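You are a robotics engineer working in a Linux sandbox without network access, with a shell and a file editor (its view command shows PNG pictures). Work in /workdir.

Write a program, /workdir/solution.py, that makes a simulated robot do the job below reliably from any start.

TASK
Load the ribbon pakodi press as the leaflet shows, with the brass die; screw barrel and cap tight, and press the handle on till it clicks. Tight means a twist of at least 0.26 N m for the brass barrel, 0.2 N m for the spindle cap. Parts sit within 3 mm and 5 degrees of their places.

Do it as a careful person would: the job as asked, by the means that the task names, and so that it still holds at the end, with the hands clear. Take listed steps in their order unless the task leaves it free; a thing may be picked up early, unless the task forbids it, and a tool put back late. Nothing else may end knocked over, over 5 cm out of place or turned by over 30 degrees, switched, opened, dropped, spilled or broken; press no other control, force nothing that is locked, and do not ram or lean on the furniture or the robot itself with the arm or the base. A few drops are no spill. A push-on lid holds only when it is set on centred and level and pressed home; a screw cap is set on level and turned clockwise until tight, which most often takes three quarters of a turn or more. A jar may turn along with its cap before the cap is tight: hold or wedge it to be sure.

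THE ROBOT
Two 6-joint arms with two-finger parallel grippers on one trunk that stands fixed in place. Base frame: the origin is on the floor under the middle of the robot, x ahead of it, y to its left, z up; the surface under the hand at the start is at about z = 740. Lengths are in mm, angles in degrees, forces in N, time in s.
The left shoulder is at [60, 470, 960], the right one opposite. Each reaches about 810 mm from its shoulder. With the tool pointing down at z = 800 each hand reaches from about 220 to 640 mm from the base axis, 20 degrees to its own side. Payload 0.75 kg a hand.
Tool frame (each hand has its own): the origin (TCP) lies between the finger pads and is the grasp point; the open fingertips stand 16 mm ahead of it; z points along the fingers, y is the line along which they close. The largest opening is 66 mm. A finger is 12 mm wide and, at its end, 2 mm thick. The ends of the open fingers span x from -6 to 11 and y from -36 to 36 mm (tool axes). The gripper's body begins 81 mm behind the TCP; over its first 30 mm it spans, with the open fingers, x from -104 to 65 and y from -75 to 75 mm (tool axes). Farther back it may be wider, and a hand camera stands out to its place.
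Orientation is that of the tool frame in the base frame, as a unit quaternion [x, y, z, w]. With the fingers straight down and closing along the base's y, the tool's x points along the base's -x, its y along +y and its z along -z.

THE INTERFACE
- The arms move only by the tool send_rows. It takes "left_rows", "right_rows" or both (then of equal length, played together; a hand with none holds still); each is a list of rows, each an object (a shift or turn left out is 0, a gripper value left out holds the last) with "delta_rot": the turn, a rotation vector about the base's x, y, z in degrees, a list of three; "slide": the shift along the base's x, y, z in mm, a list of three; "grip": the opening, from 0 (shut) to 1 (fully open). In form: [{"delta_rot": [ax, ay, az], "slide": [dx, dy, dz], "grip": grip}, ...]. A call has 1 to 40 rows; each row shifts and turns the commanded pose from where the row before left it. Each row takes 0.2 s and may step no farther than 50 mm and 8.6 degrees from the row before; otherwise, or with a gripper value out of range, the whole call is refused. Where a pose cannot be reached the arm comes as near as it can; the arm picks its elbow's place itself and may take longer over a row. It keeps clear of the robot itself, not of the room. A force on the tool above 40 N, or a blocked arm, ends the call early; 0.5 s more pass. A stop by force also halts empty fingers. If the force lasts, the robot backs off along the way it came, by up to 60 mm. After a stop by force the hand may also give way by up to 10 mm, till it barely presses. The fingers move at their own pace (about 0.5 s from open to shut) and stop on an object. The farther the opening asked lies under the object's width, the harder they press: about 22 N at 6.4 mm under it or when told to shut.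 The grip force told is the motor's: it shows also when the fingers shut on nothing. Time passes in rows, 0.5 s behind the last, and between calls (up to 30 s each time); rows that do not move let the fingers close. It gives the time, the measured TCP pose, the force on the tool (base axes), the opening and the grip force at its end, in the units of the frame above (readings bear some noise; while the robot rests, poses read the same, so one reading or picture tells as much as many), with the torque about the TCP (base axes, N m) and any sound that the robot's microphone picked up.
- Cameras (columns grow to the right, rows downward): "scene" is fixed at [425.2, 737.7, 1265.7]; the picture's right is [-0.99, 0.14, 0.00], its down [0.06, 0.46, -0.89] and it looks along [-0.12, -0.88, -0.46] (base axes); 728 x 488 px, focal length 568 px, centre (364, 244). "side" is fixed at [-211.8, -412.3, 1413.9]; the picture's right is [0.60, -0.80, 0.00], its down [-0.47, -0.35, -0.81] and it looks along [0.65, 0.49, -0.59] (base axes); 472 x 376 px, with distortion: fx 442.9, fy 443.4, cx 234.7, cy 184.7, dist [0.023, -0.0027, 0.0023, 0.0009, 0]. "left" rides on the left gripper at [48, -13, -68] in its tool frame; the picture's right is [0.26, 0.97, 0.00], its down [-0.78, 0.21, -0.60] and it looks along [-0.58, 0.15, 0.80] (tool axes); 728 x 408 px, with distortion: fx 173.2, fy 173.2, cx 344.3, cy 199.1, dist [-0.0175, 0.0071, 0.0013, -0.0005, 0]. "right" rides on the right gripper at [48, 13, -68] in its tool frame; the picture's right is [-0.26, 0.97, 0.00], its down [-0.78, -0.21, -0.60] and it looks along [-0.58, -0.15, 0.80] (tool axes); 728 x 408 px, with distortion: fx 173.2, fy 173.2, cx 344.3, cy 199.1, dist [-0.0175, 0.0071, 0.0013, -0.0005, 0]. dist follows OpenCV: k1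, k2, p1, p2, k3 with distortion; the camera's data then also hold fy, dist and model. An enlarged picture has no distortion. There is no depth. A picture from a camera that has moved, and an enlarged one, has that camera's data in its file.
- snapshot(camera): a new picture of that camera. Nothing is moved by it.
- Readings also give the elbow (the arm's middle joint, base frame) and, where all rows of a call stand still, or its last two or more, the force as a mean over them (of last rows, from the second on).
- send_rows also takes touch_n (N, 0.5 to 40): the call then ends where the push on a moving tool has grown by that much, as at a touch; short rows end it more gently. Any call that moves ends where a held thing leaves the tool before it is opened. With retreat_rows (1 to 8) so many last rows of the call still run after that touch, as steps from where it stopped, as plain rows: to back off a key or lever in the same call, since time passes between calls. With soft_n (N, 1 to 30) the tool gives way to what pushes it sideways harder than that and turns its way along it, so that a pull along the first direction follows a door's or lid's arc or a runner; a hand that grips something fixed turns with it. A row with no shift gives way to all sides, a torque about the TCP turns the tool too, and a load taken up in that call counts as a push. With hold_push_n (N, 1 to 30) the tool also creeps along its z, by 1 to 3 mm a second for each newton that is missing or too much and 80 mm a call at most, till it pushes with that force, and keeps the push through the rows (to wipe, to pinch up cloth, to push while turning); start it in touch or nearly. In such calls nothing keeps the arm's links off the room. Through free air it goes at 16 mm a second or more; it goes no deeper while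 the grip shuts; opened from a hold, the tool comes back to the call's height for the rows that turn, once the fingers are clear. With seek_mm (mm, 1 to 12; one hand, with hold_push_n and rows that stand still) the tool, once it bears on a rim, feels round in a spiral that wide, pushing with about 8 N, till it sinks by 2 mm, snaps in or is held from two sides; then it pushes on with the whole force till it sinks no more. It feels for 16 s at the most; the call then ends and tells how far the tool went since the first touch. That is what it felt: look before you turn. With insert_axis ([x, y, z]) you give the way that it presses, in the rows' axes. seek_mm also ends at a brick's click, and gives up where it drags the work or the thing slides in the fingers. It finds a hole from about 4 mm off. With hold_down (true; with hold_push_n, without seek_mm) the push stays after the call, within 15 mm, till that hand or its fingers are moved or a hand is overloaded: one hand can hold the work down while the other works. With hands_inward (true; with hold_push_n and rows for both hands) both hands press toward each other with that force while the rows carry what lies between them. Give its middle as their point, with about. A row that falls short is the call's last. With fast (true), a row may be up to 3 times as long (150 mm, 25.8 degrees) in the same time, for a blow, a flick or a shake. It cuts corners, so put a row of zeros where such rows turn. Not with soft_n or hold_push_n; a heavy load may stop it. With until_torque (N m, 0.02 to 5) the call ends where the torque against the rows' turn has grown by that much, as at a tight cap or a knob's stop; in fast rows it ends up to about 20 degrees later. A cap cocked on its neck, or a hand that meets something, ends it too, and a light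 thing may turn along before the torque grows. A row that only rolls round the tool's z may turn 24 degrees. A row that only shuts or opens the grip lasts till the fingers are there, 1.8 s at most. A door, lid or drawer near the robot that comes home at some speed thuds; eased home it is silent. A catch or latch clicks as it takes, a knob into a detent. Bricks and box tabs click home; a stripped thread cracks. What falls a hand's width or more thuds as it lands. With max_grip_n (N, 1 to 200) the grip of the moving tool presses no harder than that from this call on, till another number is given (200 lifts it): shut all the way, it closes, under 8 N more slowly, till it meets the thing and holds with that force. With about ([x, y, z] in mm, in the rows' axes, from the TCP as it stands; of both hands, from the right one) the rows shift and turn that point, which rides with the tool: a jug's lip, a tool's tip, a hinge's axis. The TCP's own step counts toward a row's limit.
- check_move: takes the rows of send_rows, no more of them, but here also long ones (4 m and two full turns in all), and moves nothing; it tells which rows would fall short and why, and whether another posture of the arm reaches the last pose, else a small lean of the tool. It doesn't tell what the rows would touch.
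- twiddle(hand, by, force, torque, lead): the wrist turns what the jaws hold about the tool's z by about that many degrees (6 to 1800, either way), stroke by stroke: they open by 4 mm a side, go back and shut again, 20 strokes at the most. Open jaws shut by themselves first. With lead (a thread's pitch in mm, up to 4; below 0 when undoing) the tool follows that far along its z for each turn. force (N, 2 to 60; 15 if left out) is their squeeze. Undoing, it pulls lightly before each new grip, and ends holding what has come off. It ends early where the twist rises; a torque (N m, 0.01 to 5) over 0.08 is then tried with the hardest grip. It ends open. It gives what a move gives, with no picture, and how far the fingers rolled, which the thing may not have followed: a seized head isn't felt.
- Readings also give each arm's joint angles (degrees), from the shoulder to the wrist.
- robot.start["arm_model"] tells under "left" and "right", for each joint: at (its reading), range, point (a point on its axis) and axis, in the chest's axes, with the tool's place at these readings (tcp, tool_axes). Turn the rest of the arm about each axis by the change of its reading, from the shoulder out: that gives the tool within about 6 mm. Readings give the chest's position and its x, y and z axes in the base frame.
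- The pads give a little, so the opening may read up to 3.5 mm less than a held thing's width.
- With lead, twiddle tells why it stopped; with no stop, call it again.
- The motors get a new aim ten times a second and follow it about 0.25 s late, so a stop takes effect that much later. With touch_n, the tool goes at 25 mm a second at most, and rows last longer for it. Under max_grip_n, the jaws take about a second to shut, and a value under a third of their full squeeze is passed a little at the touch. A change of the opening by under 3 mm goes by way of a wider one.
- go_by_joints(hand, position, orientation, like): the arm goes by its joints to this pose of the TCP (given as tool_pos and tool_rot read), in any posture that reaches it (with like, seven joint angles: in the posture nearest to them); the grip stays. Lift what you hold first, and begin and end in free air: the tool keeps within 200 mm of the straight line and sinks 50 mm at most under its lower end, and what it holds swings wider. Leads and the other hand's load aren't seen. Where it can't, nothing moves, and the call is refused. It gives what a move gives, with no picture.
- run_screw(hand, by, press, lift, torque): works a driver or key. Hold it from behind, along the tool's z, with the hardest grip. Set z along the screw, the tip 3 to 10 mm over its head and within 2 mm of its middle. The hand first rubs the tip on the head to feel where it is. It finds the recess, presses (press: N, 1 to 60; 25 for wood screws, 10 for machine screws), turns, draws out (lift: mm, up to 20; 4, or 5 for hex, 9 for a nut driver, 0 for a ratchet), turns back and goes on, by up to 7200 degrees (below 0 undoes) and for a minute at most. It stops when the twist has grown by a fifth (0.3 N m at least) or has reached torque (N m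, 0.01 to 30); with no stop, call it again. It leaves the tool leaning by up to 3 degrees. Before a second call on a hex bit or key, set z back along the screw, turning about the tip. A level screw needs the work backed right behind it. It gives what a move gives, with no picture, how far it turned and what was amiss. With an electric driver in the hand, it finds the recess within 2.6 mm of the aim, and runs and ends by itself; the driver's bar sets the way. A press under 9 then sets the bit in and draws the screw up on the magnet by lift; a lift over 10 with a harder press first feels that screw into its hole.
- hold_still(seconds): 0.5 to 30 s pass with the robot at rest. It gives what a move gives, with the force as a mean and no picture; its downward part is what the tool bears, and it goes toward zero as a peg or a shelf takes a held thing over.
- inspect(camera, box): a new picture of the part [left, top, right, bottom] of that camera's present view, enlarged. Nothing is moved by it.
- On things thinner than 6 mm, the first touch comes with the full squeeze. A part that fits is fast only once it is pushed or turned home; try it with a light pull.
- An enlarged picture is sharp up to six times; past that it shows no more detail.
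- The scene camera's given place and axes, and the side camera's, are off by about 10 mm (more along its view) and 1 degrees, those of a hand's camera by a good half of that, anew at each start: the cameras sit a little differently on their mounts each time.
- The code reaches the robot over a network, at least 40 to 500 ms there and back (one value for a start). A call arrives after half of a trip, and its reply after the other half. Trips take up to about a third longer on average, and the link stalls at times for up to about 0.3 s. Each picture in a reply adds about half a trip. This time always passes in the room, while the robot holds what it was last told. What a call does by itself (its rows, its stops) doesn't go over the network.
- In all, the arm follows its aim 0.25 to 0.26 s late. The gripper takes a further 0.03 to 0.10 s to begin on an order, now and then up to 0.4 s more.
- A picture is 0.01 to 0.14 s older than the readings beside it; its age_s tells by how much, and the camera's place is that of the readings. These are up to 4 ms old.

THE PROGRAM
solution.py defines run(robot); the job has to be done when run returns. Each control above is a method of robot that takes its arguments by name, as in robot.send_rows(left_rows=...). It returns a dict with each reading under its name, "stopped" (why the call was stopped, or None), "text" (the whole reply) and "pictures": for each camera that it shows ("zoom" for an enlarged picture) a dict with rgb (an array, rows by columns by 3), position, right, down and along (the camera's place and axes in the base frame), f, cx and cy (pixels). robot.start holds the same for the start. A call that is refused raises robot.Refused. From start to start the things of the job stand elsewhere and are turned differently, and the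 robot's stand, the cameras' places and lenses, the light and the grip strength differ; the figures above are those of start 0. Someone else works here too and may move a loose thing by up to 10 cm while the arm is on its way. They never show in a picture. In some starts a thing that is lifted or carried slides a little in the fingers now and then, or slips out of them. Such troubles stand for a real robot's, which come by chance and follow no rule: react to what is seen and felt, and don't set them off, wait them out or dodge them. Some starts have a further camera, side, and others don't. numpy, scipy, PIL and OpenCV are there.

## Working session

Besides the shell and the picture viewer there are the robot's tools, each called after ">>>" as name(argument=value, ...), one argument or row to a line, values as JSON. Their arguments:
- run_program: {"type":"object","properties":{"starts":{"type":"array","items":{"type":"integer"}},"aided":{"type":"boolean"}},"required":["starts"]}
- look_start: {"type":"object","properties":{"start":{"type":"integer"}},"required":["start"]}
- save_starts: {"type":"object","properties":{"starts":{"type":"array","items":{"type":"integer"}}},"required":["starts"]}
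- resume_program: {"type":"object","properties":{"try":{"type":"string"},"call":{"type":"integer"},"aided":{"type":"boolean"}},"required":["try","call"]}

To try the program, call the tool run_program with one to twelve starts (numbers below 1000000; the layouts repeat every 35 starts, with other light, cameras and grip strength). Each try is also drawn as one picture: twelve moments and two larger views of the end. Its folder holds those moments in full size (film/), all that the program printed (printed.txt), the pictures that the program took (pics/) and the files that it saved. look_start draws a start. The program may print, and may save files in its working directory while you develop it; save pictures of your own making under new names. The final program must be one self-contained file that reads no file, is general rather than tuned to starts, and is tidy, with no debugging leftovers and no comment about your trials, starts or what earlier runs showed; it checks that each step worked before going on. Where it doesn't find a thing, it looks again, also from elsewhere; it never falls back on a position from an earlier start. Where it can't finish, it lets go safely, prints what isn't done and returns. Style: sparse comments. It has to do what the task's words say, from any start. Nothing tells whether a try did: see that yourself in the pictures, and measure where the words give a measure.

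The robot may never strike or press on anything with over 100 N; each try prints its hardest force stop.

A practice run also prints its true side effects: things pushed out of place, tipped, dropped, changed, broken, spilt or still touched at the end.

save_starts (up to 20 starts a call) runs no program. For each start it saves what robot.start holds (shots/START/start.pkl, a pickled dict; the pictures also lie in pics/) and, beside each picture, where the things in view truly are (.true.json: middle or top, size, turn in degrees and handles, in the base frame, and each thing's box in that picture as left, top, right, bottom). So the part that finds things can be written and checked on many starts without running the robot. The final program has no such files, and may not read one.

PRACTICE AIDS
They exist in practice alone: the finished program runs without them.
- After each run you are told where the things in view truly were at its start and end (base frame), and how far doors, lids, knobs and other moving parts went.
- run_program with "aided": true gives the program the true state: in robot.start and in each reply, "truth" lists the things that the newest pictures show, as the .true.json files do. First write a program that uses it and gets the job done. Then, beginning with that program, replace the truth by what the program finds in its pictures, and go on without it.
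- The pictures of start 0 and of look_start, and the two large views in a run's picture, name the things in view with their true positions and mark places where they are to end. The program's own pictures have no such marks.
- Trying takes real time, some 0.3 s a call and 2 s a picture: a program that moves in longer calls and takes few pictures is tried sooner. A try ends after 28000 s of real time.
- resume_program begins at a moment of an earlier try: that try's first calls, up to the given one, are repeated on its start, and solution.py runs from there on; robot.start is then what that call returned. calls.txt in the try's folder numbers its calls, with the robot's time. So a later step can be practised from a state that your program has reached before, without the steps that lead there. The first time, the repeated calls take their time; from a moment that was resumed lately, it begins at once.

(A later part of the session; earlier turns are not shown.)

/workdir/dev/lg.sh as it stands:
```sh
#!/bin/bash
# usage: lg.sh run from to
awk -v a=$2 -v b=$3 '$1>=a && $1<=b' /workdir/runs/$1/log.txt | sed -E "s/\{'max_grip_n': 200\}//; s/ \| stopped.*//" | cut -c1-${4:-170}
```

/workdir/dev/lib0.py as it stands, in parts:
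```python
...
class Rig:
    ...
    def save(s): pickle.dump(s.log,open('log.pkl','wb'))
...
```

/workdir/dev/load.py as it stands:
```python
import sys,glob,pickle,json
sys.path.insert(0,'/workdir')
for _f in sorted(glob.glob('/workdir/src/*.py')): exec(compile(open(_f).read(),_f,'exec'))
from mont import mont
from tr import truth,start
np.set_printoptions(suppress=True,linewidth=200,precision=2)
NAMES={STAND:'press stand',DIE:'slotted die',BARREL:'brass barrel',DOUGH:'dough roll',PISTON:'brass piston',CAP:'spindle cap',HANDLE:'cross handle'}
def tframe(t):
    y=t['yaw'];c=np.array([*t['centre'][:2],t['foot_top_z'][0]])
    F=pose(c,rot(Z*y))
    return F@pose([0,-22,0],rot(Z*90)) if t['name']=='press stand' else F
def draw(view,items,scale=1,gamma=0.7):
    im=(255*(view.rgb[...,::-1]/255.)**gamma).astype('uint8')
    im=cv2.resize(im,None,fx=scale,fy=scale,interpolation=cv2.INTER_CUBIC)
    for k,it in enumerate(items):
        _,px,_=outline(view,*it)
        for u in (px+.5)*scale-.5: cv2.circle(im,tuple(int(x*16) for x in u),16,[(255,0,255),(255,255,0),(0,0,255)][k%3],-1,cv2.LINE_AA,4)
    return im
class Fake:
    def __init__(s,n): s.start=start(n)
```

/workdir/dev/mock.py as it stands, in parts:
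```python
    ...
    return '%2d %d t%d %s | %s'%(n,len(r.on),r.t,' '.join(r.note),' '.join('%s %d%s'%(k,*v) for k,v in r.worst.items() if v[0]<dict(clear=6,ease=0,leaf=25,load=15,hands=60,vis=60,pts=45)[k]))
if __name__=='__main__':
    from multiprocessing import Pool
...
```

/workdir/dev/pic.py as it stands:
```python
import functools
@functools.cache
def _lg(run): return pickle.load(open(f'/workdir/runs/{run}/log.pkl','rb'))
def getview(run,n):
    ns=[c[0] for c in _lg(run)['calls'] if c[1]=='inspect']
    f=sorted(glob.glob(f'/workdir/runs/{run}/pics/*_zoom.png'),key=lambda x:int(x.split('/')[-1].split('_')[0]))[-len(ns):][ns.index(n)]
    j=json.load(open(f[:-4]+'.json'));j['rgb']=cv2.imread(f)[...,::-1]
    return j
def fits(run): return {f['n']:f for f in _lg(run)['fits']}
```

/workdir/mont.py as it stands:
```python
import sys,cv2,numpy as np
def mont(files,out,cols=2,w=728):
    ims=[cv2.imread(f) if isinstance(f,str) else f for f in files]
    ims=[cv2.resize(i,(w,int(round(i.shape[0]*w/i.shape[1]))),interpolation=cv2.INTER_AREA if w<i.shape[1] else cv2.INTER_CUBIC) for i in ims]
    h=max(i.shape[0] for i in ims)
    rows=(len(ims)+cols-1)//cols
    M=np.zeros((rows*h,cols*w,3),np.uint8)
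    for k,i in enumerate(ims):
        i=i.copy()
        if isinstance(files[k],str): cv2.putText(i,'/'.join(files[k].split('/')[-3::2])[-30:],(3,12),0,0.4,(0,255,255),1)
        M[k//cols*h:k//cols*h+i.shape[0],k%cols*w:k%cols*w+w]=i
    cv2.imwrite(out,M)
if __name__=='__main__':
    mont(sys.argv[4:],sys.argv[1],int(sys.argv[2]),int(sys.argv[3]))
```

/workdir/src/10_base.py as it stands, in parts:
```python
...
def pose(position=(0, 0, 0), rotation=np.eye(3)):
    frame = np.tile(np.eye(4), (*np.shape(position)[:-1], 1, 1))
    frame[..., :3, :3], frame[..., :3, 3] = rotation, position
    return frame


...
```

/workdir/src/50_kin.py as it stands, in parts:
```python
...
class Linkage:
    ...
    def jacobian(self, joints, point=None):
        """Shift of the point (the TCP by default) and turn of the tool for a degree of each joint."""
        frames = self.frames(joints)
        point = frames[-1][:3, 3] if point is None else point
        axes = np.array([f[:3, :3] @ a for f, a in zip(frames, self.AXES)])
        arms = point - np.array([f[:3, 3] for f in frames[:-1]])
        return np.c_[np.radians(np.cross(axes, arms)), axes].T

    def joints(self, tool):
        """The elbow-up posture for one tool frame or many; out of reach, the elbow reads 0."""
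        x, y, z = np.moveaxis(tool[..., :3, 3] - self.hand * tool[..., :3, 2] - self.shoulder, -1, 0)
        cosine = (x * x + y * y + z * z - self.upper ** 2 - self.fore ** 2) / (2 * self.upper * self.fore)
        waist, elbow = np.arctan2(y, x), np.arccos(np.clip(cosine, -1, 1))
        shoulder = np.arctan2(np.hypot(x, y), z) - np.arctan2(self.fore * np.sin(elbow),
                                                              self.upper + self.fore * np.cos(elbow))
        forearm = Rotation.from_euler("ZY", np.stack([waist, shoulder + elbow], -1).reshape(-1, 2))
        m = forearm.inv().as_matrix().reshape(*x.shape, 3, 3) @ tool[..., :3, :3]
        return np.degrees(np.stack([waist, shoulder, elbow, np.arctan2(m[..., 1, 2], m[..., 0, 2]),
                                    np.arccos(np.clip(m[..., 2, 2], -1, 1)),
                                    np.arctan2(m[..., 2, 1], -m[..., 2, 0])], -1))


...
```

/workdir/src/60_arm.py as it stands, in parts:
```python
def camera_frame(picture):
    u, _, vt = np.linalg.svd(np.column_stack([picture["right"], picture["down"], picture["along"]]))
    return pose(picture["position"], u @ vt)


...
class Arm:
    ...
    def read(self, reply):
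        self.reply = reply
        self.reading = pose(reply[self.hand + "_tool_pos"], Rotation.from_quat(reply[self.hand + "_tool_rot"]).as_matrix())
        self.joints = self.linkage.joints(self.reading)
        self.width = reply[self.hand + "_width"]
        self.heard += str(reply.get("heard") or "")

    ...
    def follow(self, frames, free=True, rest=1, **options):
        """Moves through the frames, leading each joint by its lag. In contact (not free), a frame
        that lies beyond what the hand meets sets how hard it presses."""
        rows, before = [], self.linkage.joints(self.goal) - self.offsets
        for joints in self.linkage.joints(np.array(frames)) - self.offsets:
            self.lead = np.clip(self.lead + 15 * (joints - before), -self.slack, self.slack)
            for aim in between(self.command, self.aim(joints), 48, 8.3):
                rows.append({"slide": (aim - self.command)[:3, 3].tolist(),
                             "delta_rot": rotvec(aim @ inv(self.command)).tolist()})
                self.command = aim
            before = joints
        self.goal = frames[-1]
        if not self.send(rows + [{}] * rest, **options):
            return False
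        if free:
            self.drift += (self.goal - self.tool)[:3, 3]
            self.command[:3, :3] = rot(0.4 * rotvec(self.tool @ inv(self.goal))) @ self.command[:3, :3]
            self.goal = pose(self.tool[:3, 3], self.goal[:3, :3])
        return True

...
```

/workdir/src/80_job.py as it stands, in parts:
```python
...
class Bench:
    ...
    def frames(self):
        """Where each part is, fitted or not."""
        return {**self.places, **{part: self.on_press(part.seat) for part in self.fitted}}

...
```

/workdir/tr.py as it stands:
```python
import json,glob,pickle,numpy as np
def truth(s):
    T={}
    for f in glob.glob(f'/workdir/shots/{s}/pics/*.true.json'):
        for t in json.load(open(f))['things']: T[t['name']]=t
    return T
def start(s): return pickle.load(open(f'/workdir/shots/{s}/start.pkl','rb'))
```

```bash
cd /workdir && grep -E "direct_way \[handle|relay" runs/016_start133/log.txt | head -4| cut -c1-200; cat > /tmp/f.py <<'EOF'
exec(open('/workdir/dev/load.py').read());exec(open('/workdir/dev/pic.py').read())
st=start(0);print(st['arm_model']['right']['range']);A={h:Arm(Fake(0),h) for h in HANDS};print(A['left'].linkage.__dict__)
L=_lg('016_start133')
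for c in L['calls']:
    if c[0] in(678,680): print(c[3]['right_joint angles'])
import pickle
D=[]
for s in (109,121,133,140,141,142,143,145,146,147):
    L=_lg('016_start%d'%s)
    for h in HANDS:
        K=A[h].linkage;prev=None
        for n,name,k,r in L['calls']:
            if name!='send_rows' or h+'_rows' not in k: continue
            F=pose(r[h+'_tool_pos'],Rotation.from_quat(r[h+'_tool_rot']).as_matrix());q=K.joints(F)
            J=K.jacobian(q);W=np.r_[np.degrees(np.array(r[h+'_wrist_force']))/1000,r[h+'_moment']]
            tau=J.T@W
            fr=K.frames(q)
            if prev is not None and r[h+'_gripper_force']<1: D.append((s,h=='left',*q,*(q-prev),*tau,*J[2]))
            prev=q
D=np.array(D);np.save('/tmp/D.npy',D)
for s in np.unique(D[:,0]):
  for h in (1,0):
    d=D[(D[:,0]==s)&(D[:,1]==h)];o=[]
    for j in range(6):
        p,m=d[d[:,8+j]>.3,14+j],d[d[:,8+j]<-.3,14+j]
        o.append('%5.2f/%5.2f'%(np.percentile(d[:,14+j],8),np.percentile(d[:,14+j],92)))
    print(int(s),h,len(d),' '.join(o))
EOF
python3 /tmp/f.py
```

```text
628 ## direct_way [handle] -> <right lean 55 az 100 cost 3.34> 
670 ## direct_way [handle] -> <right lean 55 az 100 cost 3.24> 
670 ## relay [handle] -> [1.97 <right lean 35 az 100 cost 1.60> (330.0 -50.0 740.0) 130.00] 
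729 ## direct_way [handle] -> <right lean 55 az 100 cost 2.90> 
[[-175.0, 175.0], [-104.0, 70.0], [0.0, 0.0], [2.0, 178.0], [-175.0, 175.0], [-105.0, 126.0], [-175.0, 175.0]]
{'shoulder': array([ 59.9, 470.1, 960. ]), 'upper': np.float64(305.87443502195475), 'fore': np.float64(299.9828495097678), 'hand': np.float64(199.72964226674014)}
[20.5, 70.4, 0.0, 29.5, 39.6, 76.7, -87.8]
[20.5, 70.1, 0.0, 32.2, 39.9, 74.5, -89.6]
109 1 43 -0.51/ 0.65 -1.00/ 0.83 -1.84/ 1.45 -0.22/ 0.24 -1.16/ 1.09 -0.04/ 0.04
109 0 156 -0.47/ 0.99 -0.96/ 1.21 -1.57/ 1.78 -0.25/ 0.29 -1.08/ 1.47 -0.05/ 0.05
121 1 165 -0.60/ 0.98 -0.91/ 1.42 -2.03/ 2.42 -0.21/ 0.23 -1.49/ 2.09 -0.04/ 0.05
121 0 185 -0.41/ 0.40 -0.83/ 1.07 -1.99/ 1.93 -0.23/ 0.23 -1.36/ 1.21 -0.05/ 0.04
133 1 189 -0.88/ 1.38 -0.80/ 1.20 -1.64/ 1.76 -0.25/ 0.23 -1.43/ 1.86 -0.04/ 0.04
133 0 90 -0.78/ 0.67 -0.92/ 0.96 -1.71/ 1.79 -0.16/ 0.20 -1.45/ 1.65 -0.03/ 0.03
140 1 133 -1.18/ 1.26 -0.61/ 1.16 -2.05/ 2.07 -0.19/ 0.14 -2.17/ 1.95 -0.04/ 0.04
140 0 66 -0.42/ 0.37 -0.99/ 1.36 -1.69/ 1.37 -0.13/ 0.24 -1.09/ 0.95 -0.04/ 0.04
141 1 111 -1.09/ 1.14 -0.68/ 1.32 -1.67/ 1.96 -0.26/ 0.11 -1.34/ 2.10 -0.04/ 0.04
141 0 110 -0.78/ 0.84 -1.19/ 1.11 -1.80/ 2.15 -0.25/ 0.30 -1.12/ 1.57 -0.04/ 0.04
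142 1 51 -0.30/ 0.44 -1.05/ 1.00 -1.90/ 1.29 -0.27/ 0.23 -1.14/ 1.05 -0.03/ 0.04
142 0 200 -0.37/ 1.08 -1.27/ 1.04 -1.90/ 1.65 -0.26/ 0.19 -1.44/ 0.96 -0.06/ 0.04
143 1 101 -0.32/ 0.93 -0.77/ 1.15 -1.87/ 1.37 -0.21/ 0.23 -1.37/ 0.92 -0.05/ 0.06
143 0 110 -0.40/ 0.71 -1.07/ 1.04 -1.81/ 2.13 -0.24/ 0.22 -1.16/ 1.62 -0.04/ 0.03
145 1 106 -0.77/ 1.37 -1.04/ 1.13 -1.68/ 1.93 -0.23/ 0.20 -1.40/ 1.86 -0.05/ 0.04
145 0 43 -0.42/ 0.64 -0.90/ 1.10 -1.84/ 1.89 -0.26/ 0.27 -1.15/ 1.44 -0.04/ 0.05
146 1 95 -0.37/ 1.10 -0.98/ 1.26 -1.81/ 2.45 -0.22/ 0.13 -1.40/ 2.13 -0.04/ 0.05
146 0 64 -0.56/ 0.28 -1.26/ 1.14 -1.81/ 1.10 -0.15/ 0.25 -1.26/ 0.82 -0.05/ 0.03
147 1 177 -1.03/ 1.08 -0.84/ 1.35 -2.17/ 2.25 -0.20/ 0.18 -2.05/ 1.97 -0.05/ 0.05
147 0 51 -0.32/ 0.33 -0.61/ 0.87 -1.66/ 1.94 -0.17/ 0.22 -1.23/ 1.38 -0.04/ 0.03
```

```bash
cd /workdir && grep -E "follow_press|stroke" runs/016_start140/log.txt | cut -c1-130 | awk 'NR%4==1 || NR>24'; grep -E "seen handle|fit handle|left the" runs/016_start121/log.txt | cut -c1-130 | sed -n '1,22p'; n=$(grep -B1 "handle is not where" runs/016_start121/log.txt | head -1 | cut -d' ' -f1); python3 mont.py /tmp/a.png 2 600 runs/016_start121/ov/$n.jpg runs/016_start145/ov/{459,461,465}.jpg
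```

```text
190 ## follow_press [(475.9 -54.6 838.2)] -> 5.26 yaw 56
212 ## follow_press [(480.4 -53.3 835.9)] -> 4.25 yaw 53
236 ## follow_press [(482.1 -51.8 835.4)] -> 3.56 yaw 53
254 ## follow_press [(485.8 -47.4 835.2)] -> 2.86 yaw 49
274 ## follow_press [(490.5 -46.6 834.3)] -> 2.08 yaw 46
292 ## follow_press [(495.6 -47.2 833.2)] -> 0.81 yaw 43
328 ## follow_press [(497.2 -44.2 831.3)] -> 0.24 yaw 42
341 ## stroke [(496.3 -43.4 832.4) 80.00 10 4 0.45] -> [0.12 0.10 0.08 0.06 0.11 0.08 0.10 0.08] 
346 ## follow_press [(499.7 -43.3 831.1)] -> -0.51 yaw 40
357 ## stroke [(500.3 -42.3 831.8) 80.00 10 4 0.45] -> [0.09 0.09 0.09 0.07 0.06 0.09 0.21 0.66] 
362 ## follow_press [(500.3 -43.8 830.8)] -> -0.90 yaw 40
365 ## stroke [(499.6 -42.2 831.4) 20 4 5 0.55] -> [0.34 0.65] 
370 ## follow_press [(501.0 -45.3 830.5)] -> -1.07 yaw 41
185 seen handle 0.52 247.4 -370.4 741.3 tilt -0.1 0.0 yaw 20.7
185 seen handle 0.52 247.4 -370.4 741.3 tilt -0.1 0.0 yaw 20.7
185 seen handle 0.52 247.4 -370.4 741.3 tilt -0.1 0.0 yaw 20.7
185 seen handle 0.52 247.4 -370.4 741.3 tilt -0.1 0.0 yaw 20.7
186 seen handle 0.53 247.4 -370.4 741.4 tilt -0.1 0.0 yaw 20.7
186 seen handle 0.53 247.4 -370.4 741.4 tilt -0.1 0.0 yaw 20.7
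186 seen handle 0.53 247.4 -370.4 741.4 tilt -0.1 0.0 yaw 20.7
186 seen handle 0.53 247.4 -370.4 741.4 tilt -0.1 0.0 yaw 20.7
880 seen handle 0.56 247.6 -366.5 740.2 tilt -0.0 -0.0 yaw 20.8
880 seen handle 0.56 247.6 -366.5 740.1 tilt -0.0 -0.0 yaw 20.8
880 seen handle 0.56 247.6 -366.5 740.1 tilt -0.0 -0.0 yaw 20.8
880 seen handle 0.56 247.6 -366.5 740.2 tilt -0.0 -0.0 yaw 20.8
880 seen handle 0.56 247.6 -366.5 740.1 tilt -0.0 -0.0 yaw 20.8
885 seen handle 0.56 247.7 -366.5 740.1 tilt -0.0 -0.0 yaw 20.8
885 seen handle 0.56 247.7 -366.5 740.1 tilt -0.0 -0.0 yaw 20.8
885 seen handle 0.56 247.7 -366.5 740.1 tilt -0.0 -0.0 yaw 20.8
885 seen handle 0.56 247.7 -366.5 740.1 tilt -0.0 -0.0 yaw 20.8
914 fit handle 0.68 at 245.2 -368.7 740.9 d -2.5 -2.2 0.9 tilt -0.0 -0.1 yaw 21.3
916 fit handle 0.68 at 245.2 -368.4 740.6 d 0.1 0.3 -0.3 tilt -0.1 -0.0 yaw 21.3
920 fit handle 0.64 at 245.0 -368.4 740.5 d -0.3 -0.0 -0.1 tilt 0.0 0.1 yaw 21.4
923 fit handle 0.70 at 245.6 -367.8 790.8 d 0.8 0.8 0.4 tilt 0.9 0.1 yaw 21.7
924 TEXT stopped in row 8 (right hand): the held thing left the tool; the commanded pose is now the measured one | stopped in row 
```

View /tmp/a.png

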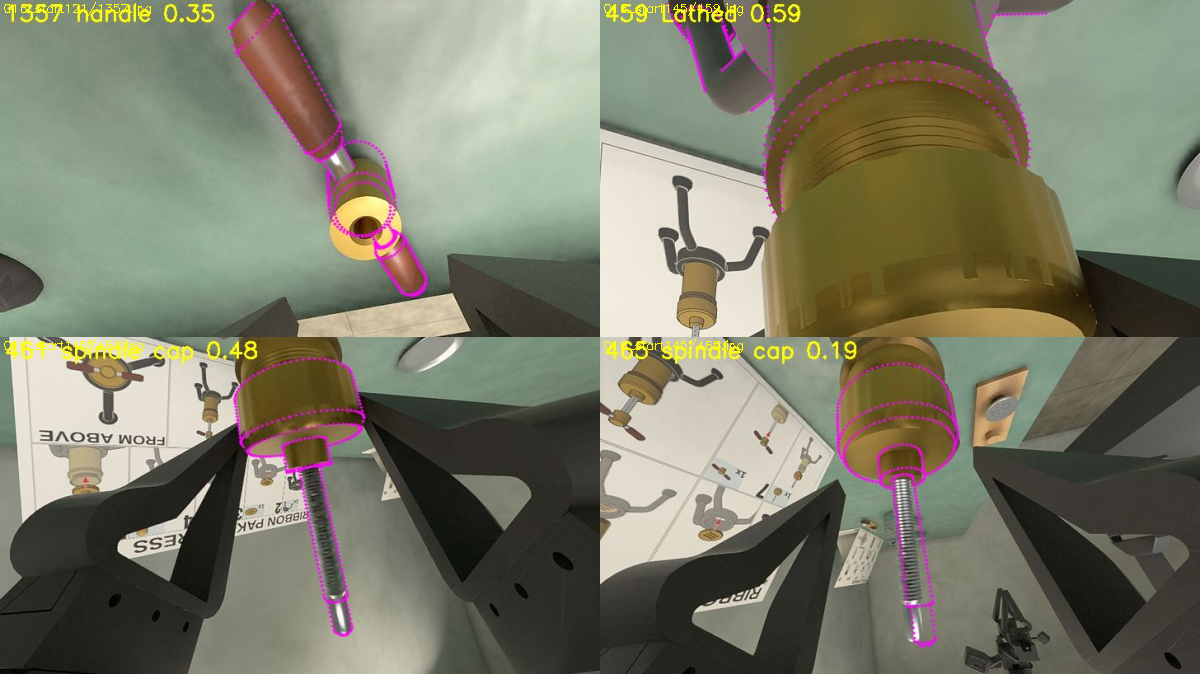

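```bash
cd /workdir && dev/lg.sh 016_start140 253 292 150; for s in 109 121 133 141 142 143 146 147; do echo $s $(grep -E "follow_press" runs/016_start$s/log.txt | sed -E 's/.*\[\(([-0-9.]+) ([-0-9.]+).*yaw/\1,\2,/; s/ //' | awk 'NR%5==2'); done
```

```text
253 fit barrel 0.54 at 486.4 -49.8 835.3 d 0.5 -2.4 0.1 tilt -0.0 -0.4 yaw -0.4
254 fit Lathed 0.62 at 486.2 -49.7 740.4 d -0.2 0.1 0.1 tilt 0.0 -0.2 yaw 49.3
254 ## follow_press [(485.8 -47.4 835.2)] -> 2.86 yaw 49
255 l t282 n2 p 481.9 -47.8 915.5 az -10.1 err -0.6 1.4 0.5 / -0.1 -0.0 -0.1 F -4 6 0 M 0.03 -0.04 0.04 w 65.9 0.0 
256 l t283 n2 p 483.0 -49.2 915.0 az -10.0 err 0.5 0.1 -0.0 / -0.1 -0.1 0.0 F -7 11 -0 M -0.05 -0.08 -0.02 w 65.9 0.0 
257 l t285 n2 p 482.9 -49.5 915.0 az -10.0 err -0.1 -0.3 -0.0 / -0.2 -0.1 -0.0 F -1 2 1 M 0.17 0.15 0.12 w 55.0 32.7 
258 l t287 n8 p 487.9 -46.1 914.7 az -48.9 err 4.1 1.5 3.7 / -0.2 -0.5 1.1 F 2 -1 3 M 0.24 0.16 0.03 w 55.0 33.1 
259 l t289 n7 p 490.8 -44.7 914.0 az -88.0 err 5.1 2.1 3.0 / -0.6 -0.3 2.0 F -6 6 1 M 0.00 0.14 0.11 w 55.0 32.7 
259 ## stroke [(485.9 -49.8 835.3) 80.00 45 4 0.46] -> [0.03 0.11] 
260 l t290 n1 p 491.1 -45.1 914.0 az -87.7 err 0.4 -0.3 -0.0 / -0.2 -0.0 0.4 F 0 3 5 M 0.00 0.38 -0.11 w 55.0 32.9 
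261 l t291 n2 p 493.0 -45.1 912.8 az -87.6 err 2.3 -0.4 -1.2 / -0.1 -0.8 0.4 F 5 -5 0 M 0.12 0.02 -0.10 w 65.9 0.0 
262 l t294 n15 p 489.3 -50.0 913.3 az -9.7 err 1.1 -2.0 -0.8 / -0.1 -0.2 0.3 F -6 9 -0 M -0.14 -0.05 -0.08 w 65.9 0.0 
263 fit barrel 0.51 at 491.7 -48.2 835.2 d 0.1 0.4 0.9 tilt -0.0 -0.7 yaw -0.4
264 fit Lathed 0.65 at 491.6 -48.1 740.4 d -0.0 0.1 -0.0 tilt -0.0 -0.3 yaw 46.1
264 ## follow_press [(491.6 -48.5 834.3)] -> 2.79 yaw 46
265 l t296 n2 p 487.0 -47.4 907.0 az -10.0 err -0.4 0.2 -7.9 / 0.7 0.4 -0.0 F 8 -13 -0 M 0.11 0.09 0.06 w 65.9 0.0 
266 l t297 n2 p 487.1 -47.2 914.2 az -9.9 err -0.3 0.4 -0.7 / 0.2 0.0 0.1 F 2 -3 -3 M -0.08 -0.12 -0.08 w 65.9 0.2 
267 l t298 n2 p 486.5 -47.2 915.1 az -10.1 err -0.6 -0.1 0.9 / 0.2 0.5 -0.1 F 7 -9 0 M 0.10 0.03 -0.02 w 54.7 32.9 
268 l t300 n8 p 488.2 -44.6 914.3 az -50.1 err 0.1 0.1 3.2 / 0.3 -0.0 0.0 F 7 -10 0 M 0.19 0.02 0.07 w 54.7 33.4 
269 l t302 n7 p 490.2 -42.3 914.2 az -90.1 err -0.7 1.5 3.1 / 0.1 -0.3 -0.0 F -7 5 0 M -0.05 -0.21 0.11 w 54.7 32.9 
269 ## stroke [(490.8 -48.1 835.2) 80.00 45 4 0.46] -> [0.07 0.11] 
270 l t303 n1 p 490.4 -42.7 914.3 az -89.8 err 0.2 -0.4 0.1 / 0.1 -0.0 0.3 F 12 -11 0 M 0.01 0.14 -0.11 w 54.7 33.0 
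271 l t304 n2 p 489.8 -42.1 912.3 az -90.0 err -0.4 0.2 -2.0 / 0.4 0.1 0.1 F 11 -9 -1 M 0.11 0.11 -0.07 w 65.9 0.0 
272 l t308 n15 p 486.3 -45.5 923.3 az -10.0 err -0.8 0.5 9.3 / -0.3 -0.1 -0.0 F -6 10 -1 M -0.15 -0.02 -0.08 w 65.9 0.1 
273 fit barrel 0.55 at 491.6 -48.3 834.4 d 1.1 -1.7 0.1 tilt -0.0 -0.4 yaw -0.4
274 fit Lathed 0.64 at 491.4 -48.2 740.3 d -0.2 0.1 -0.1 tilt -0.0 -0.2 yaw 46.1
274 ## follow_press [(490.5 -46.6 834.3)] -> 2.08 yaw 46
275 l t309 n2 p 488.6 -47.3 915.0 az -9.9 err 0.8 0.4 0.9 / -0.3 -0.1 0.1 F -6 10 -1 M 0.02 0.04 0.03 w 65.9 0.1 
276 l t310 n2 p 488.7 -48.1 915.1 az -10.2 err 0.1 -0.8 0.1 / -0.3 -0.2 -0.1 F -2 1 3 M 0.22 0.16 0.10 w 55.0 32.3 
277 l t313 n8 p 490.9 -45.4 914.5 az -49.4 err 1.5 1.2 3.4 / -0.5 -0.7 0.8 F 2 -3 5 M 0.25 0.17 -0.02 w 55.0 32.8 
278 l t315 n7 p 492.8 -45.2 914.1 az -88.7 err 1.9 0.6 3.0 / -0.8 -0.1 1.4 F -8 6 2 M -0.05 0.13 0.12 w 55.0 32.3 
278 ## stroke [(491.1 -48.3 834.4) 80.00 45 4 0.46] -> [-0.02 0.12] 
279 l t316 n1 p 493.0 -45.5 914.1 az -88.7 err 0.2 -0.3 -0.0 / -0.4 -0.1 0.0 F 7 -4 6 M 0.07 0.08 -0.03 w 55.0 32.1 
280 l t316 n2 p 493.5 -44.1 909.3 az -88.7 err 0.7 1.1 -4.9 / 0.1 -0.5 -0.0 F 8 -6 0 M 0.04 0.16 -0.04 w 65.9 0.0 
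281 l t320 n15 p 489.6 -47.8 911.0 az -9.8 err -0.3 0.4 -2.1 / -0.3 -0.1 0.2 F -6 10 -1 M -0.14 0.03 -0.05 w 65.9 0.1 
282 fit barrel 0.51 at 493.2 -47.8 834.3 d -0.1 1.1 0.8 tilt 0.0 -0.6 yaw -0.4
283 fit Lathed 0.65 at 493.0 -47.7 740.4 d -0.1 0.1 0.1 tilt 0.0 -0.3 yaw 45.1
283 ## follow_press [(493.3 -48.8 833.5)] -> 1.87 yaw 45
284 l t322 n2 p 489.3 -46.3 912.5 az -9.7 err 0.3 0.9 -1.5 / 0.0 0.2 0.3 F 6 -10 0 M 0.11 0.10 0.05 w 65.9 0.1 
285 l t323 n2 p 488.7 -47.2 912.4 az -10.3 err -0.6 -0.9 -0.0 / -0.0 0.0 -0.3 F 7 -13 0 M 0.17 0.04 0.12 w 54.4 32.5 
286 l t325 n8 p 492.0 -44.1 911.8 az -49.6 err 2.1 0.9 3.3 / -0.0 -0.4 0.7 F 0 -1 2 M 0.13 0.09 0.02 w 54.4 33.0 
287 l t327 n7 p 495.2 -43.1 911.4 az -89.1 err 2.8 1.0 3.0 / -0.3 -0.3 1.2 F -6 6 -0 M 0.05 0.09 0.12 w 54.4 33.2 
287 ## stroke [(492.4 -47.8 834.3) 80.00 45 4 0.46] -> [0.02 0.12] 
288 l t328 n1 p 495.3 -43.3 911.4 az -88.5 err 0.2 -0.2 -0.0 / -0.2 0.0 0.6 F 9 -6 4 M 0.16 0.47 -0.14 w 54.4 32.4 
289 l t329 n2 p 495.3 -42.6 910.9 az -88.9 err 0.1 0.5 -0.5 / 0.1 -0.5 0.2 F -4 4 -0 M -0.09 -0.04 0.05 w 65.9 0.0 
290 l t333 n15 p 492.1 -49.2 914.7 az -10.1 err -0.1 -2.6 1.7 / -0.2 -0.3 -0.1 F -6 10 0 M -0.11 0.01 -0.06 w 65.9 0.1 
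291 fit barrel 0.51 at 495.9 -47.2 833.0 d 0.2 -0.0 -0.2 tilt 0.0 -0.1 yaw -0.4
292 fit Lathed 0.65 at 495.9 -47.1 740.2 d 0.0 0.2 -0.2 tilt 0.1 -0.4 yaw 43.3
292 ## follow_press [(495.6 -47.2 833.2)] -> 0.81 yaw 43
109 425.5,-121.8,111 423.9,-121.4,112 423.2,-120.9,112 422.9,-121.0,112 423.0,-120.0,111 423.7,-119.3,111 423.2,-120.4,112
121 317.5,-129.7,88 316.4,-130.4,87 315.7,-130.0,87 318.3,-130.9,83 318.0,-131.0,83 318.4,-130.6,83
133 484.0,127.4,40 484.2,127.1,40 483.5,127.5,40 480.5,128.5,39 481.9,127.9,39 481.6,126.9,39
141 296.3,-53.3,83 296.3,-54.9,83 295.6,-51.5,83 293.7,-53.6,81 294.2,-50.0,81 296.3,-49.4,82 295.6,-48.9,82
142 511.2,-79.5,99 511.1,-80.5,98 511.3,-81.7,98 511.0,-82.5,97 510.2,-81.9,96 509.8,-82.4,96 509.8,-81.7,96 509.8,-82.3,96
143 286.8,-17.1,3 286.1,-16.9,3 287.0,-16.4,2 284.1,-15.4,2 286.4,-12.3,2 285.8,-13.5,2 284.3,-11.2,2
146 494.6,-11.2,25 495.7,-12.7,25 497.2,-13.1,25
147 414.7,-88.2,-8 413.3,-86.7,-8 406.7,-88.3,-12 404.7,-85.8,-17
```

```bash
cd /workdir && cat > dev/lag.py <<'EOF'
exec(open('/workdir/dev/load.py').read());exec(open('/workdir/dev/pic.py').read())
def lags(run):
    L=_lg(run);out={}
    for h in HANDS:
        K=Arm(Fake(0),h).linkage;prev=None;C=None;D=[]
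        r=L['calls'][0][3]
        for n,name,k,r in L['calls']:
            if name!='send_rows': continue
            F=pose(r[h+'_tool_pos'],Rotation.from_quat(r[h+'_tool_rot']).as_matrix())
            if C is None:
                C=F.copy()
                if h=='left':
                    p=json.load(open(sorted(glob.glob(f'/workdir/runs/{run}/pics/000_left.json'))[0]));a=Arm(Fake(0),h)
                    C=camera_frame(p)@inv(a.mount)
            if h+'_rows' not in k: continue
            for row in k[h+'_rows']: C=pose(C[:3,3]+row.get('slide',[0,0,0]),rot(np.array(row.get('delta_rot',[0,0,0.])))@C[:3,:3])
            if r['stopped'] or 'out of reach' in r['text']: C=F.copy();prev=None;continue
            q=K.joints(F);J=K.jacobian(q);tau=J.T@np.r_[np.degrees(np.array(r[h+'_wrist_force']))/1000,r[h+'_moment']]
            if prev is not None: D.append((n,r[h+'_gripper_force'],*q,*(q-prev),*(K.joints(C)-q),*tau,*J[2]))
            prev=q
        out[h]=np.array(D)
    return out
if __name__=='__main__':
    import matplotlib;matplotlib.use('Agg');import matplotlib.pyplot as P
    R=[('016_start140','left'),('016_start145','right'),('016_start133','left'),('016_start142','right')]
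    f,ax=P.subplots(4,6,figsize=(18,10))
    for i,(run,h) in enumerate(R):
        D=lags(run)[h];D=D[D[:,1]<1]
        for j in range(6):
            dq=D[:,8+j];c=np.where(dq>.08,'r',np.where(dq<-.08,'b','0.7'))
            ax[i,j].scatter(D[:,26+j] if j in(1,2,3,4) else D[:,0],D[:,14+j],c=c,s=8);ax[i,j].grid()
    P.tight_layout();P.savefig('/tmp/a.png',dpi=85)
EOF
python3 dev/lag.py; ls runs/016_start140/pics | head -5
```

```text
000_left.json
000_left.png
000_right.json
000_right.png
000_scene.jsonTraceback (most recent call last):
  File "/workdir/dev/lag.py", line 24, in <module>
    import matplotlib;matplotlib.use('Agg');import matplotlib.pyplot as P
    ^^^^^^^^^^^^^^^^^
ModuleNotFoundError: No module named 'matplotlib'
```

```bash
cd /workdir && cat > dev/plot.py <<'EOF'
def scatter(x,y,c=None,title='',W=300,H=230):
    im=np.full((H,W,3),255,np.uint8);x=np.asarray(x,float);y=np.asarray(y,float)
    x0,x1=x.min(),x.max()+1e-9;y0,y1=np.percentile(y,[0.5,99.5]);y1+=1e-9
    for i,(a,b) in enumerate(zip(x,y)): cv2.circle(im,(int(38+(a-x0)/(x1-x0)*(W-48)),int(H-18-(b-y0)/(y1-y0)*(H-34))),2,(0,0,0) if c is None else c[i],-1)
    for t in np.linspace(0,1,5): cv2.putText(im,'%.2f'%(y0+t*(y1-y0)),(0,int(H-15-t*(H-34))),0,.35,(0,0,0))
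    for t in np.linspace(0,1,3): cv2.putText(im,'%.1f'%(x0+t*(x1-x0)),(int(28+t*(W-64)),H-2),0,.35,(0,0,0))
    cv2.putText(im,title,(60,10),0,.4,(0,100,0));return im
EOF
cat > /tmp/f.py <<'EOF'
__name__='x';exec(open('/workdir/dev/lag.py').read());exec(open('/workdir/dev/plot.py').read())
ims=[]
for run,h in [('016_start140','left'),('016_start145','right'),('016_start133','left'),('016_start142','right')]:
    D=lags(run)[h];D=D[D[:,1]<1]
    for j in range(5):
        c=[(0,0,255) if d>.08 else (255,0,0) if d<-.08 else (170,170,170) for d in D[:,8+j]]
        ims.append(scatter(D[:,26+j] if j else D[:,2],D[:,14+j],c,f'{run[-3:]} j{j+1}'))
mont(ims,'/tmp/a.png',5,300)
EOF
python3 /tmp/f.py
```

```text
(no output)
```

View /tmp/a.png

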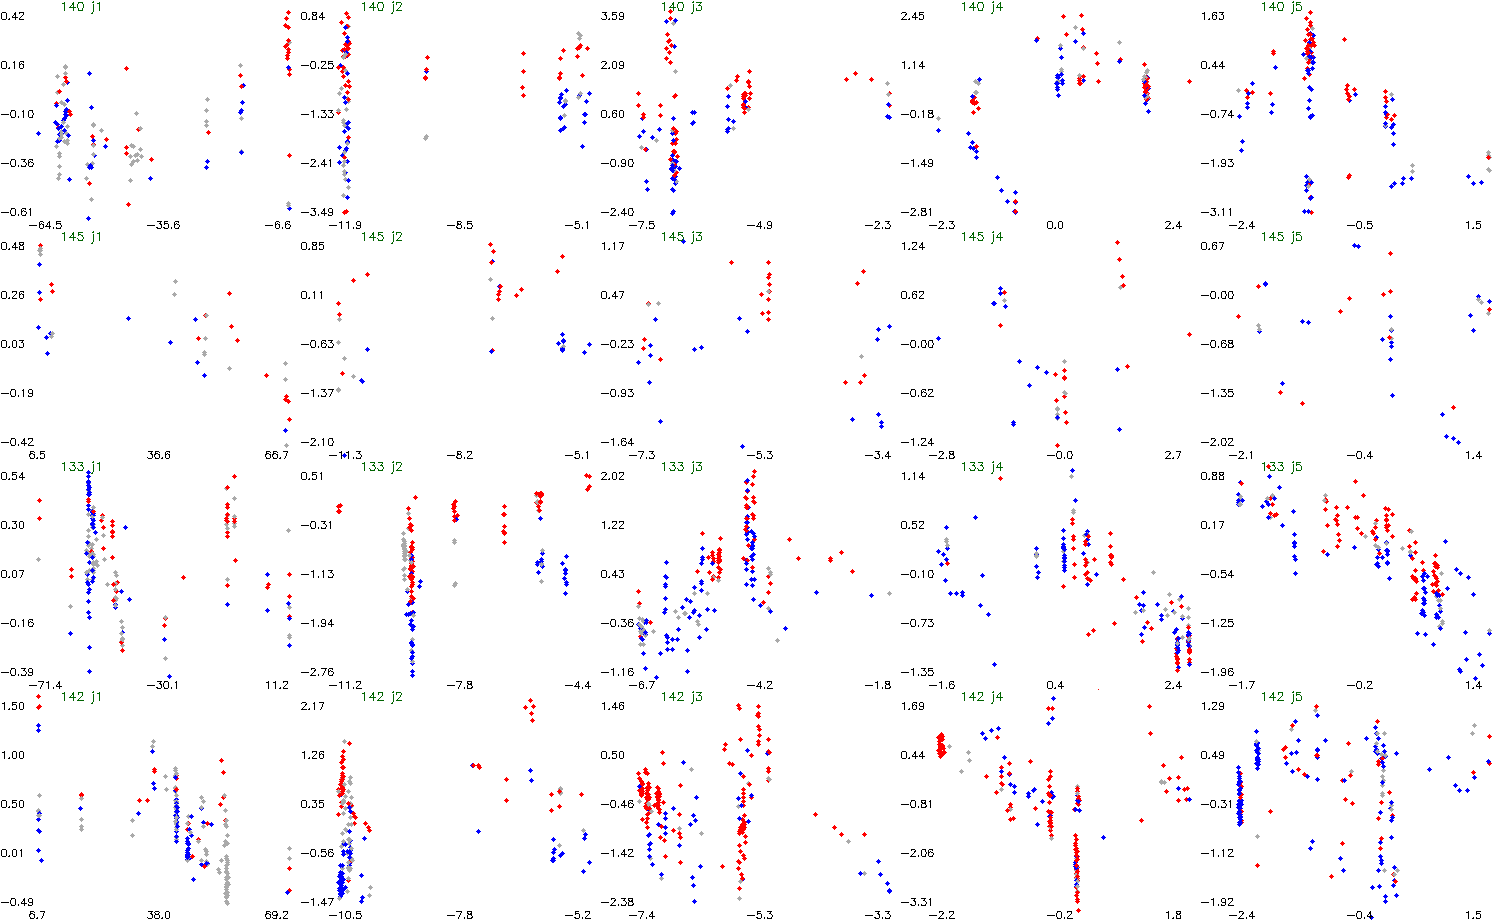

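```bash
cd /workdir && cat > /tmp/f.py <<'EOF'
__name__='x';exec(open('/workdir/dev/lag.py').read())
f=lambda v:' '.join('%5.2f'%x for x in v)
for run,h,a,b in [('016_start145','right',440,460),('016_start140','left',253,290)]:
    D=lags(run)[h];D=D[(D[:,0]>=a)&(D[:,0]<=b)];print(run,D[0,2:8])
    for d in D: print(int(d[0]),'%2.0f'%d[1],'dq',f(np.clip(d[8:13],-9,9)),'| lag',f(d[14:19]),'| tau',f(d[20:25]))
EOF
python3 /tmp/f.py
```

```text
016_start145 [46.61 47.82 53.57 -4.23 41.32  1.13]
440 33 dq  0.12 -0.03  0.86 -0.56 -0.80 | lag  0.24 -1.47 -0.13 -1.12 -0.16 | tau  0.07  0.50 -1.46 -0.05 -1.15
441 33 dq -0.07  0.02 -0.29  0.32  0.84 | lag  0.32 -1.50 -0.86 -1.14 -0.17 | tau -0.21  2.62  2.11 -0.08  0.72
442 33 dq  0.09 -0.05 -0.33 -0.01 -0.01 | lag  0.26  0.03 -1.30 -1.00  0.23 | tau  0.37  1.50  3.06  0.15  1.85
445 32 dq  0.01  0.25 -0.20  0.09 -0.23 | lag  0.13 -0.12 -0.25 -1.21 -0.24 | tau -0.03  0.22  0.48  0.01  0.34
446 33 dq -0.04  0.04  0.48  0.27 -0.33 | lag  0.01 -1.66 -0.04 -1.27 -0.28 | tau  0.32  1.45 -0.92  0.03 -1.04
447 33 dq -0.10 -0.11  0.22  0.18  0.27 | lag  0.03 -1.74 -0.79 -1.47 -0.06 | tau  0.15  2.99  1.95  0.01  0.48
448 34 dq  0.01 -0.03 -0.31 -0.18  0.25 | lag  0.02 -0.35 -1.18 -1.42  0.07 | tau -0.02  2.07  3.03  0.04  1.58
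451 33 dq  0.00  0.02 -0.60 -0.10  0.38 | lag  0.00 -0.10 -1.30 -1.17  0.33 | tau  0.09  1.90  2.93  0.03  1.55
452 33 dq -0.04  0.04 -0.07  0.18 -0.01 | lag  0.24 -0.07 -0.36 -1.58 -0.24 | tau  0.30  0.17  0.27  0.08  0.24
453 33 dq  0.03  0.05  0.34 -0.25 -0.48 | lag  0.27 -0.75 -0.24 -1.44 -0.11 | tau  0.15 -0.05 -1.25  0.04 -0.85
454 33 dq -0.01 -0.06  0.13  0.02  0.34 | lag  0.35 -1.39 -0.18 -1.46 -0.41 | tau  0.16  1.67  0.65  0.10 -0.07
457 33 dq  0.15  0.08 -0.22 -0.27  0.19 | lag  0.31  0.06 -1.12 -1.34  0.03 | tau -0.16  2.03  3.25  0.08  1.78
460 33 dq  0.01  0.38  1.26 -0.18 -2.89 | lag  0.30  0.80 -0.19 -1.33 -0.06 | tau -0.15 -4.27 -0.58 -0.04  0.74
016_start140 [-59.03  65.07  28.74  32.1   60.05 -57.96]
255  0 dq -0.02  0.86  0.03  0.14 -0.18 | lag -0.19  0.60 -1.14  0.69  0.78 | tau  0.37  0.10  1.04 -0.03  1.17
256  0 dq -0.01  0.69 -1.19 -0.01  0.41 | lag -0.21  0.60 -1.76  0.37  1.18 | tau  0.94  0.54  2.09 -0.08  2.15
257 33 dq -0.00 -0.03  0.07 -0.04 -0.13 | lag -0.20  0.64 -1.83  0.41  1.31 | tau  0.22 -0.29  0.20  0.01  0.52
258 33 dq  8.51 -9.00  9.00 -9.00 -9.00 | lag -0.48 -1.43  0.90  1.67 -1.20 | tau  0.88 -2.09 -1.62  0.17 -0.47
259 33 dq  8.60  9.00 -9.00 -9.00  9.00 | lag -0.54 -1.05  1.83  0.29 -1.69 | tau -0.46  0.06  1.41 -0.03  1.50
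260 33 dq -0.03 -0.14  0.34 -0.04 -0.49 | lag -0.35 -2.43  3.16  0.54 -3.25 | tau  1.29 -3.19 -1.47 -0.40  0.11
261  0 dq -0.04  0.03  0.15  0.40 -0.67 | lag -0.32 -2.46  3.01  0.14 -2.58 | tau  0.25 -0.40 -1.25 -0.07 -1.07
262  0 dq -9.00  3.59 -7.30  9.00  5.94 | lag -0.13 -0.50  0.16  0.56  0.37 | tau  0.61  0.43  1.69 -0.15  1.79
265  0 dq  0.01 -0.53  1.93 -0.07 -0.57 | lag -0.14 -2.62  1.15  0.80 -0.14 | tau -1.18 -0.57 -2.37  0.07 -2.50
266  0 dq -0.01 -0.73  0.21  0.10  0.04 | lag  0.06 -2.13 -0.58  0.21  0.84 | tau -0.16  1.84  0.48 -0.15 -0.57
267 33 dq  0.08  0.02 -0.42 -0.70  0.41 | lag -0.02 -2.15 -0.16  0.92  0.44 | tau -0.36 -0.59 -1.85  0.24 -1.87
268 33 dq  8.30 -9.00  9.00 -9.00 -9.00 | lag -0.13 -2.34  0.99  1.81 -1.16 | tau -0.33 -0.40 -2.45  0.01 -1.64
269 33 dq  8.43  9.00 -9.00 -9.00  9.00 | lag -0.10 -1.84  1.91  0.28 -2.11 | tau -1.46 -0.18  1.03 -0.07  1.29
270 33 dq -0.07  0.07 -0.19  0.27 -0.02 | lag -0.12 -3.36  3.35  0.28 -2.56 | tau  1.27 -0.76 -2.79 -0.24 -2.78
271  0 dq -0.03  0.14 -0.01  0.18  0.21 | lag -0.09 -3.49  3.36  0.10 -2.77 | tau  1.77 -0.03 -1.95  0.10 -2.28
272  0 dq -9.00 -0.63 -0.41  9.00  0.62 | lag -0.12  0.27 -1.08  0.69  0.73 | tau  1.11  0.81  2.08 -0.14  1.95
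275  0 dq  0.07  1.44 -1.19  0.13 -0.12 | lag -0.05  0.20 -0.81  0.73  0.31 | tau  1.22  0.96  2.24 -0.11  2.19
276 32 dq -0.01  0.05 -0.06 -0.01 -0.19 | lag -0.04  0.16 -0.75  0.74  0.50 | tau -0.51 -1.66 -0.61  0.07  0.31
277 33 dq  8.34 -9.00  9.00 -9.00 -9.00 | lag -0.25 -1.07  0.14  1.42 -0.47 | tau -0.18 -3.23 -2.61  0.00 -0.90
278 32 dq  8.51  9.00 -9.00 -9.00  9.00 | lag -0.33 -1.09  1.97  0.60 -1.87 | tau -1.33 -0.89  0.87 -0.37  1.55
279 32 dq  0.04 -0.22  0.59 -0.43 -0.60 | lag -0.36 -2.59  3.54  0.60 -3.32 | tau  1.86 -3.99 -3.47 -0.39 -1.81
280  0 dq -0.02  0.01  0.70  0.41 -0.53 | lag -0.34 -2.60  2.84  0.19 -2.78 | tau  1.37 -0.30 -1.57 -0.07 -1.61
281  0 dq -9.00  1.69 -3.96  9.00  3.30 | lag -0.18  0.44 -1.72  0.50  1.18 | tau  0.88  0.98  2.13 -0.25  1.96
284  0 dq  0.04 -0.11 -0.18 -0.18  0.64 | lag -0.24 -1.07 -0.82  0.40  0.81 | tau -1.20 -0.57 -1.83 -0.00 -1.86
285 32 dq -0.03 -0.34  0.72  0.01 -0.73 | lag -0.21 -0.74 -1.54  0.39  1.53 | tau -1.66 -0.68 -2.48  0.05 -2.53
286 33 dq  8.40 -9.00  9.00 -9.00 -9.00 | lag -0.34 -1.42  0.36  1.42 -0.91 | tau -0.27 -1.37 -0.96 -0.04 -0.26
287 33 dq  8.52  9.00 -9.00 -9.00  9.00 | lag -0.40 -1.37  2.06  0.19 -2.06 | tau -0.59  0.61  1.62  0.07  1.53
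288 32 dq -0.05 -0.38  0.81 -0.08 -0.78 | lag -0.36 -2.24  2.28  0.66 -2.46 | tau  1.81 -2.62 -2.84 -0.43 -1.73
289  0 dq -0.05 -0.07  0.10  0.39  0.04 | lag -0.31 -2.17  2.18  0.26 -2.50 | tau -0.63  0.42  1.02  0.00  0.92
290  0 dq -9.00  2.03 -4.56  9.00  2.95 | lag -0.09  0.07 -1.07  0.39  1.05 | tau  1.16  0.33  1.65 -0.04  1.85
```

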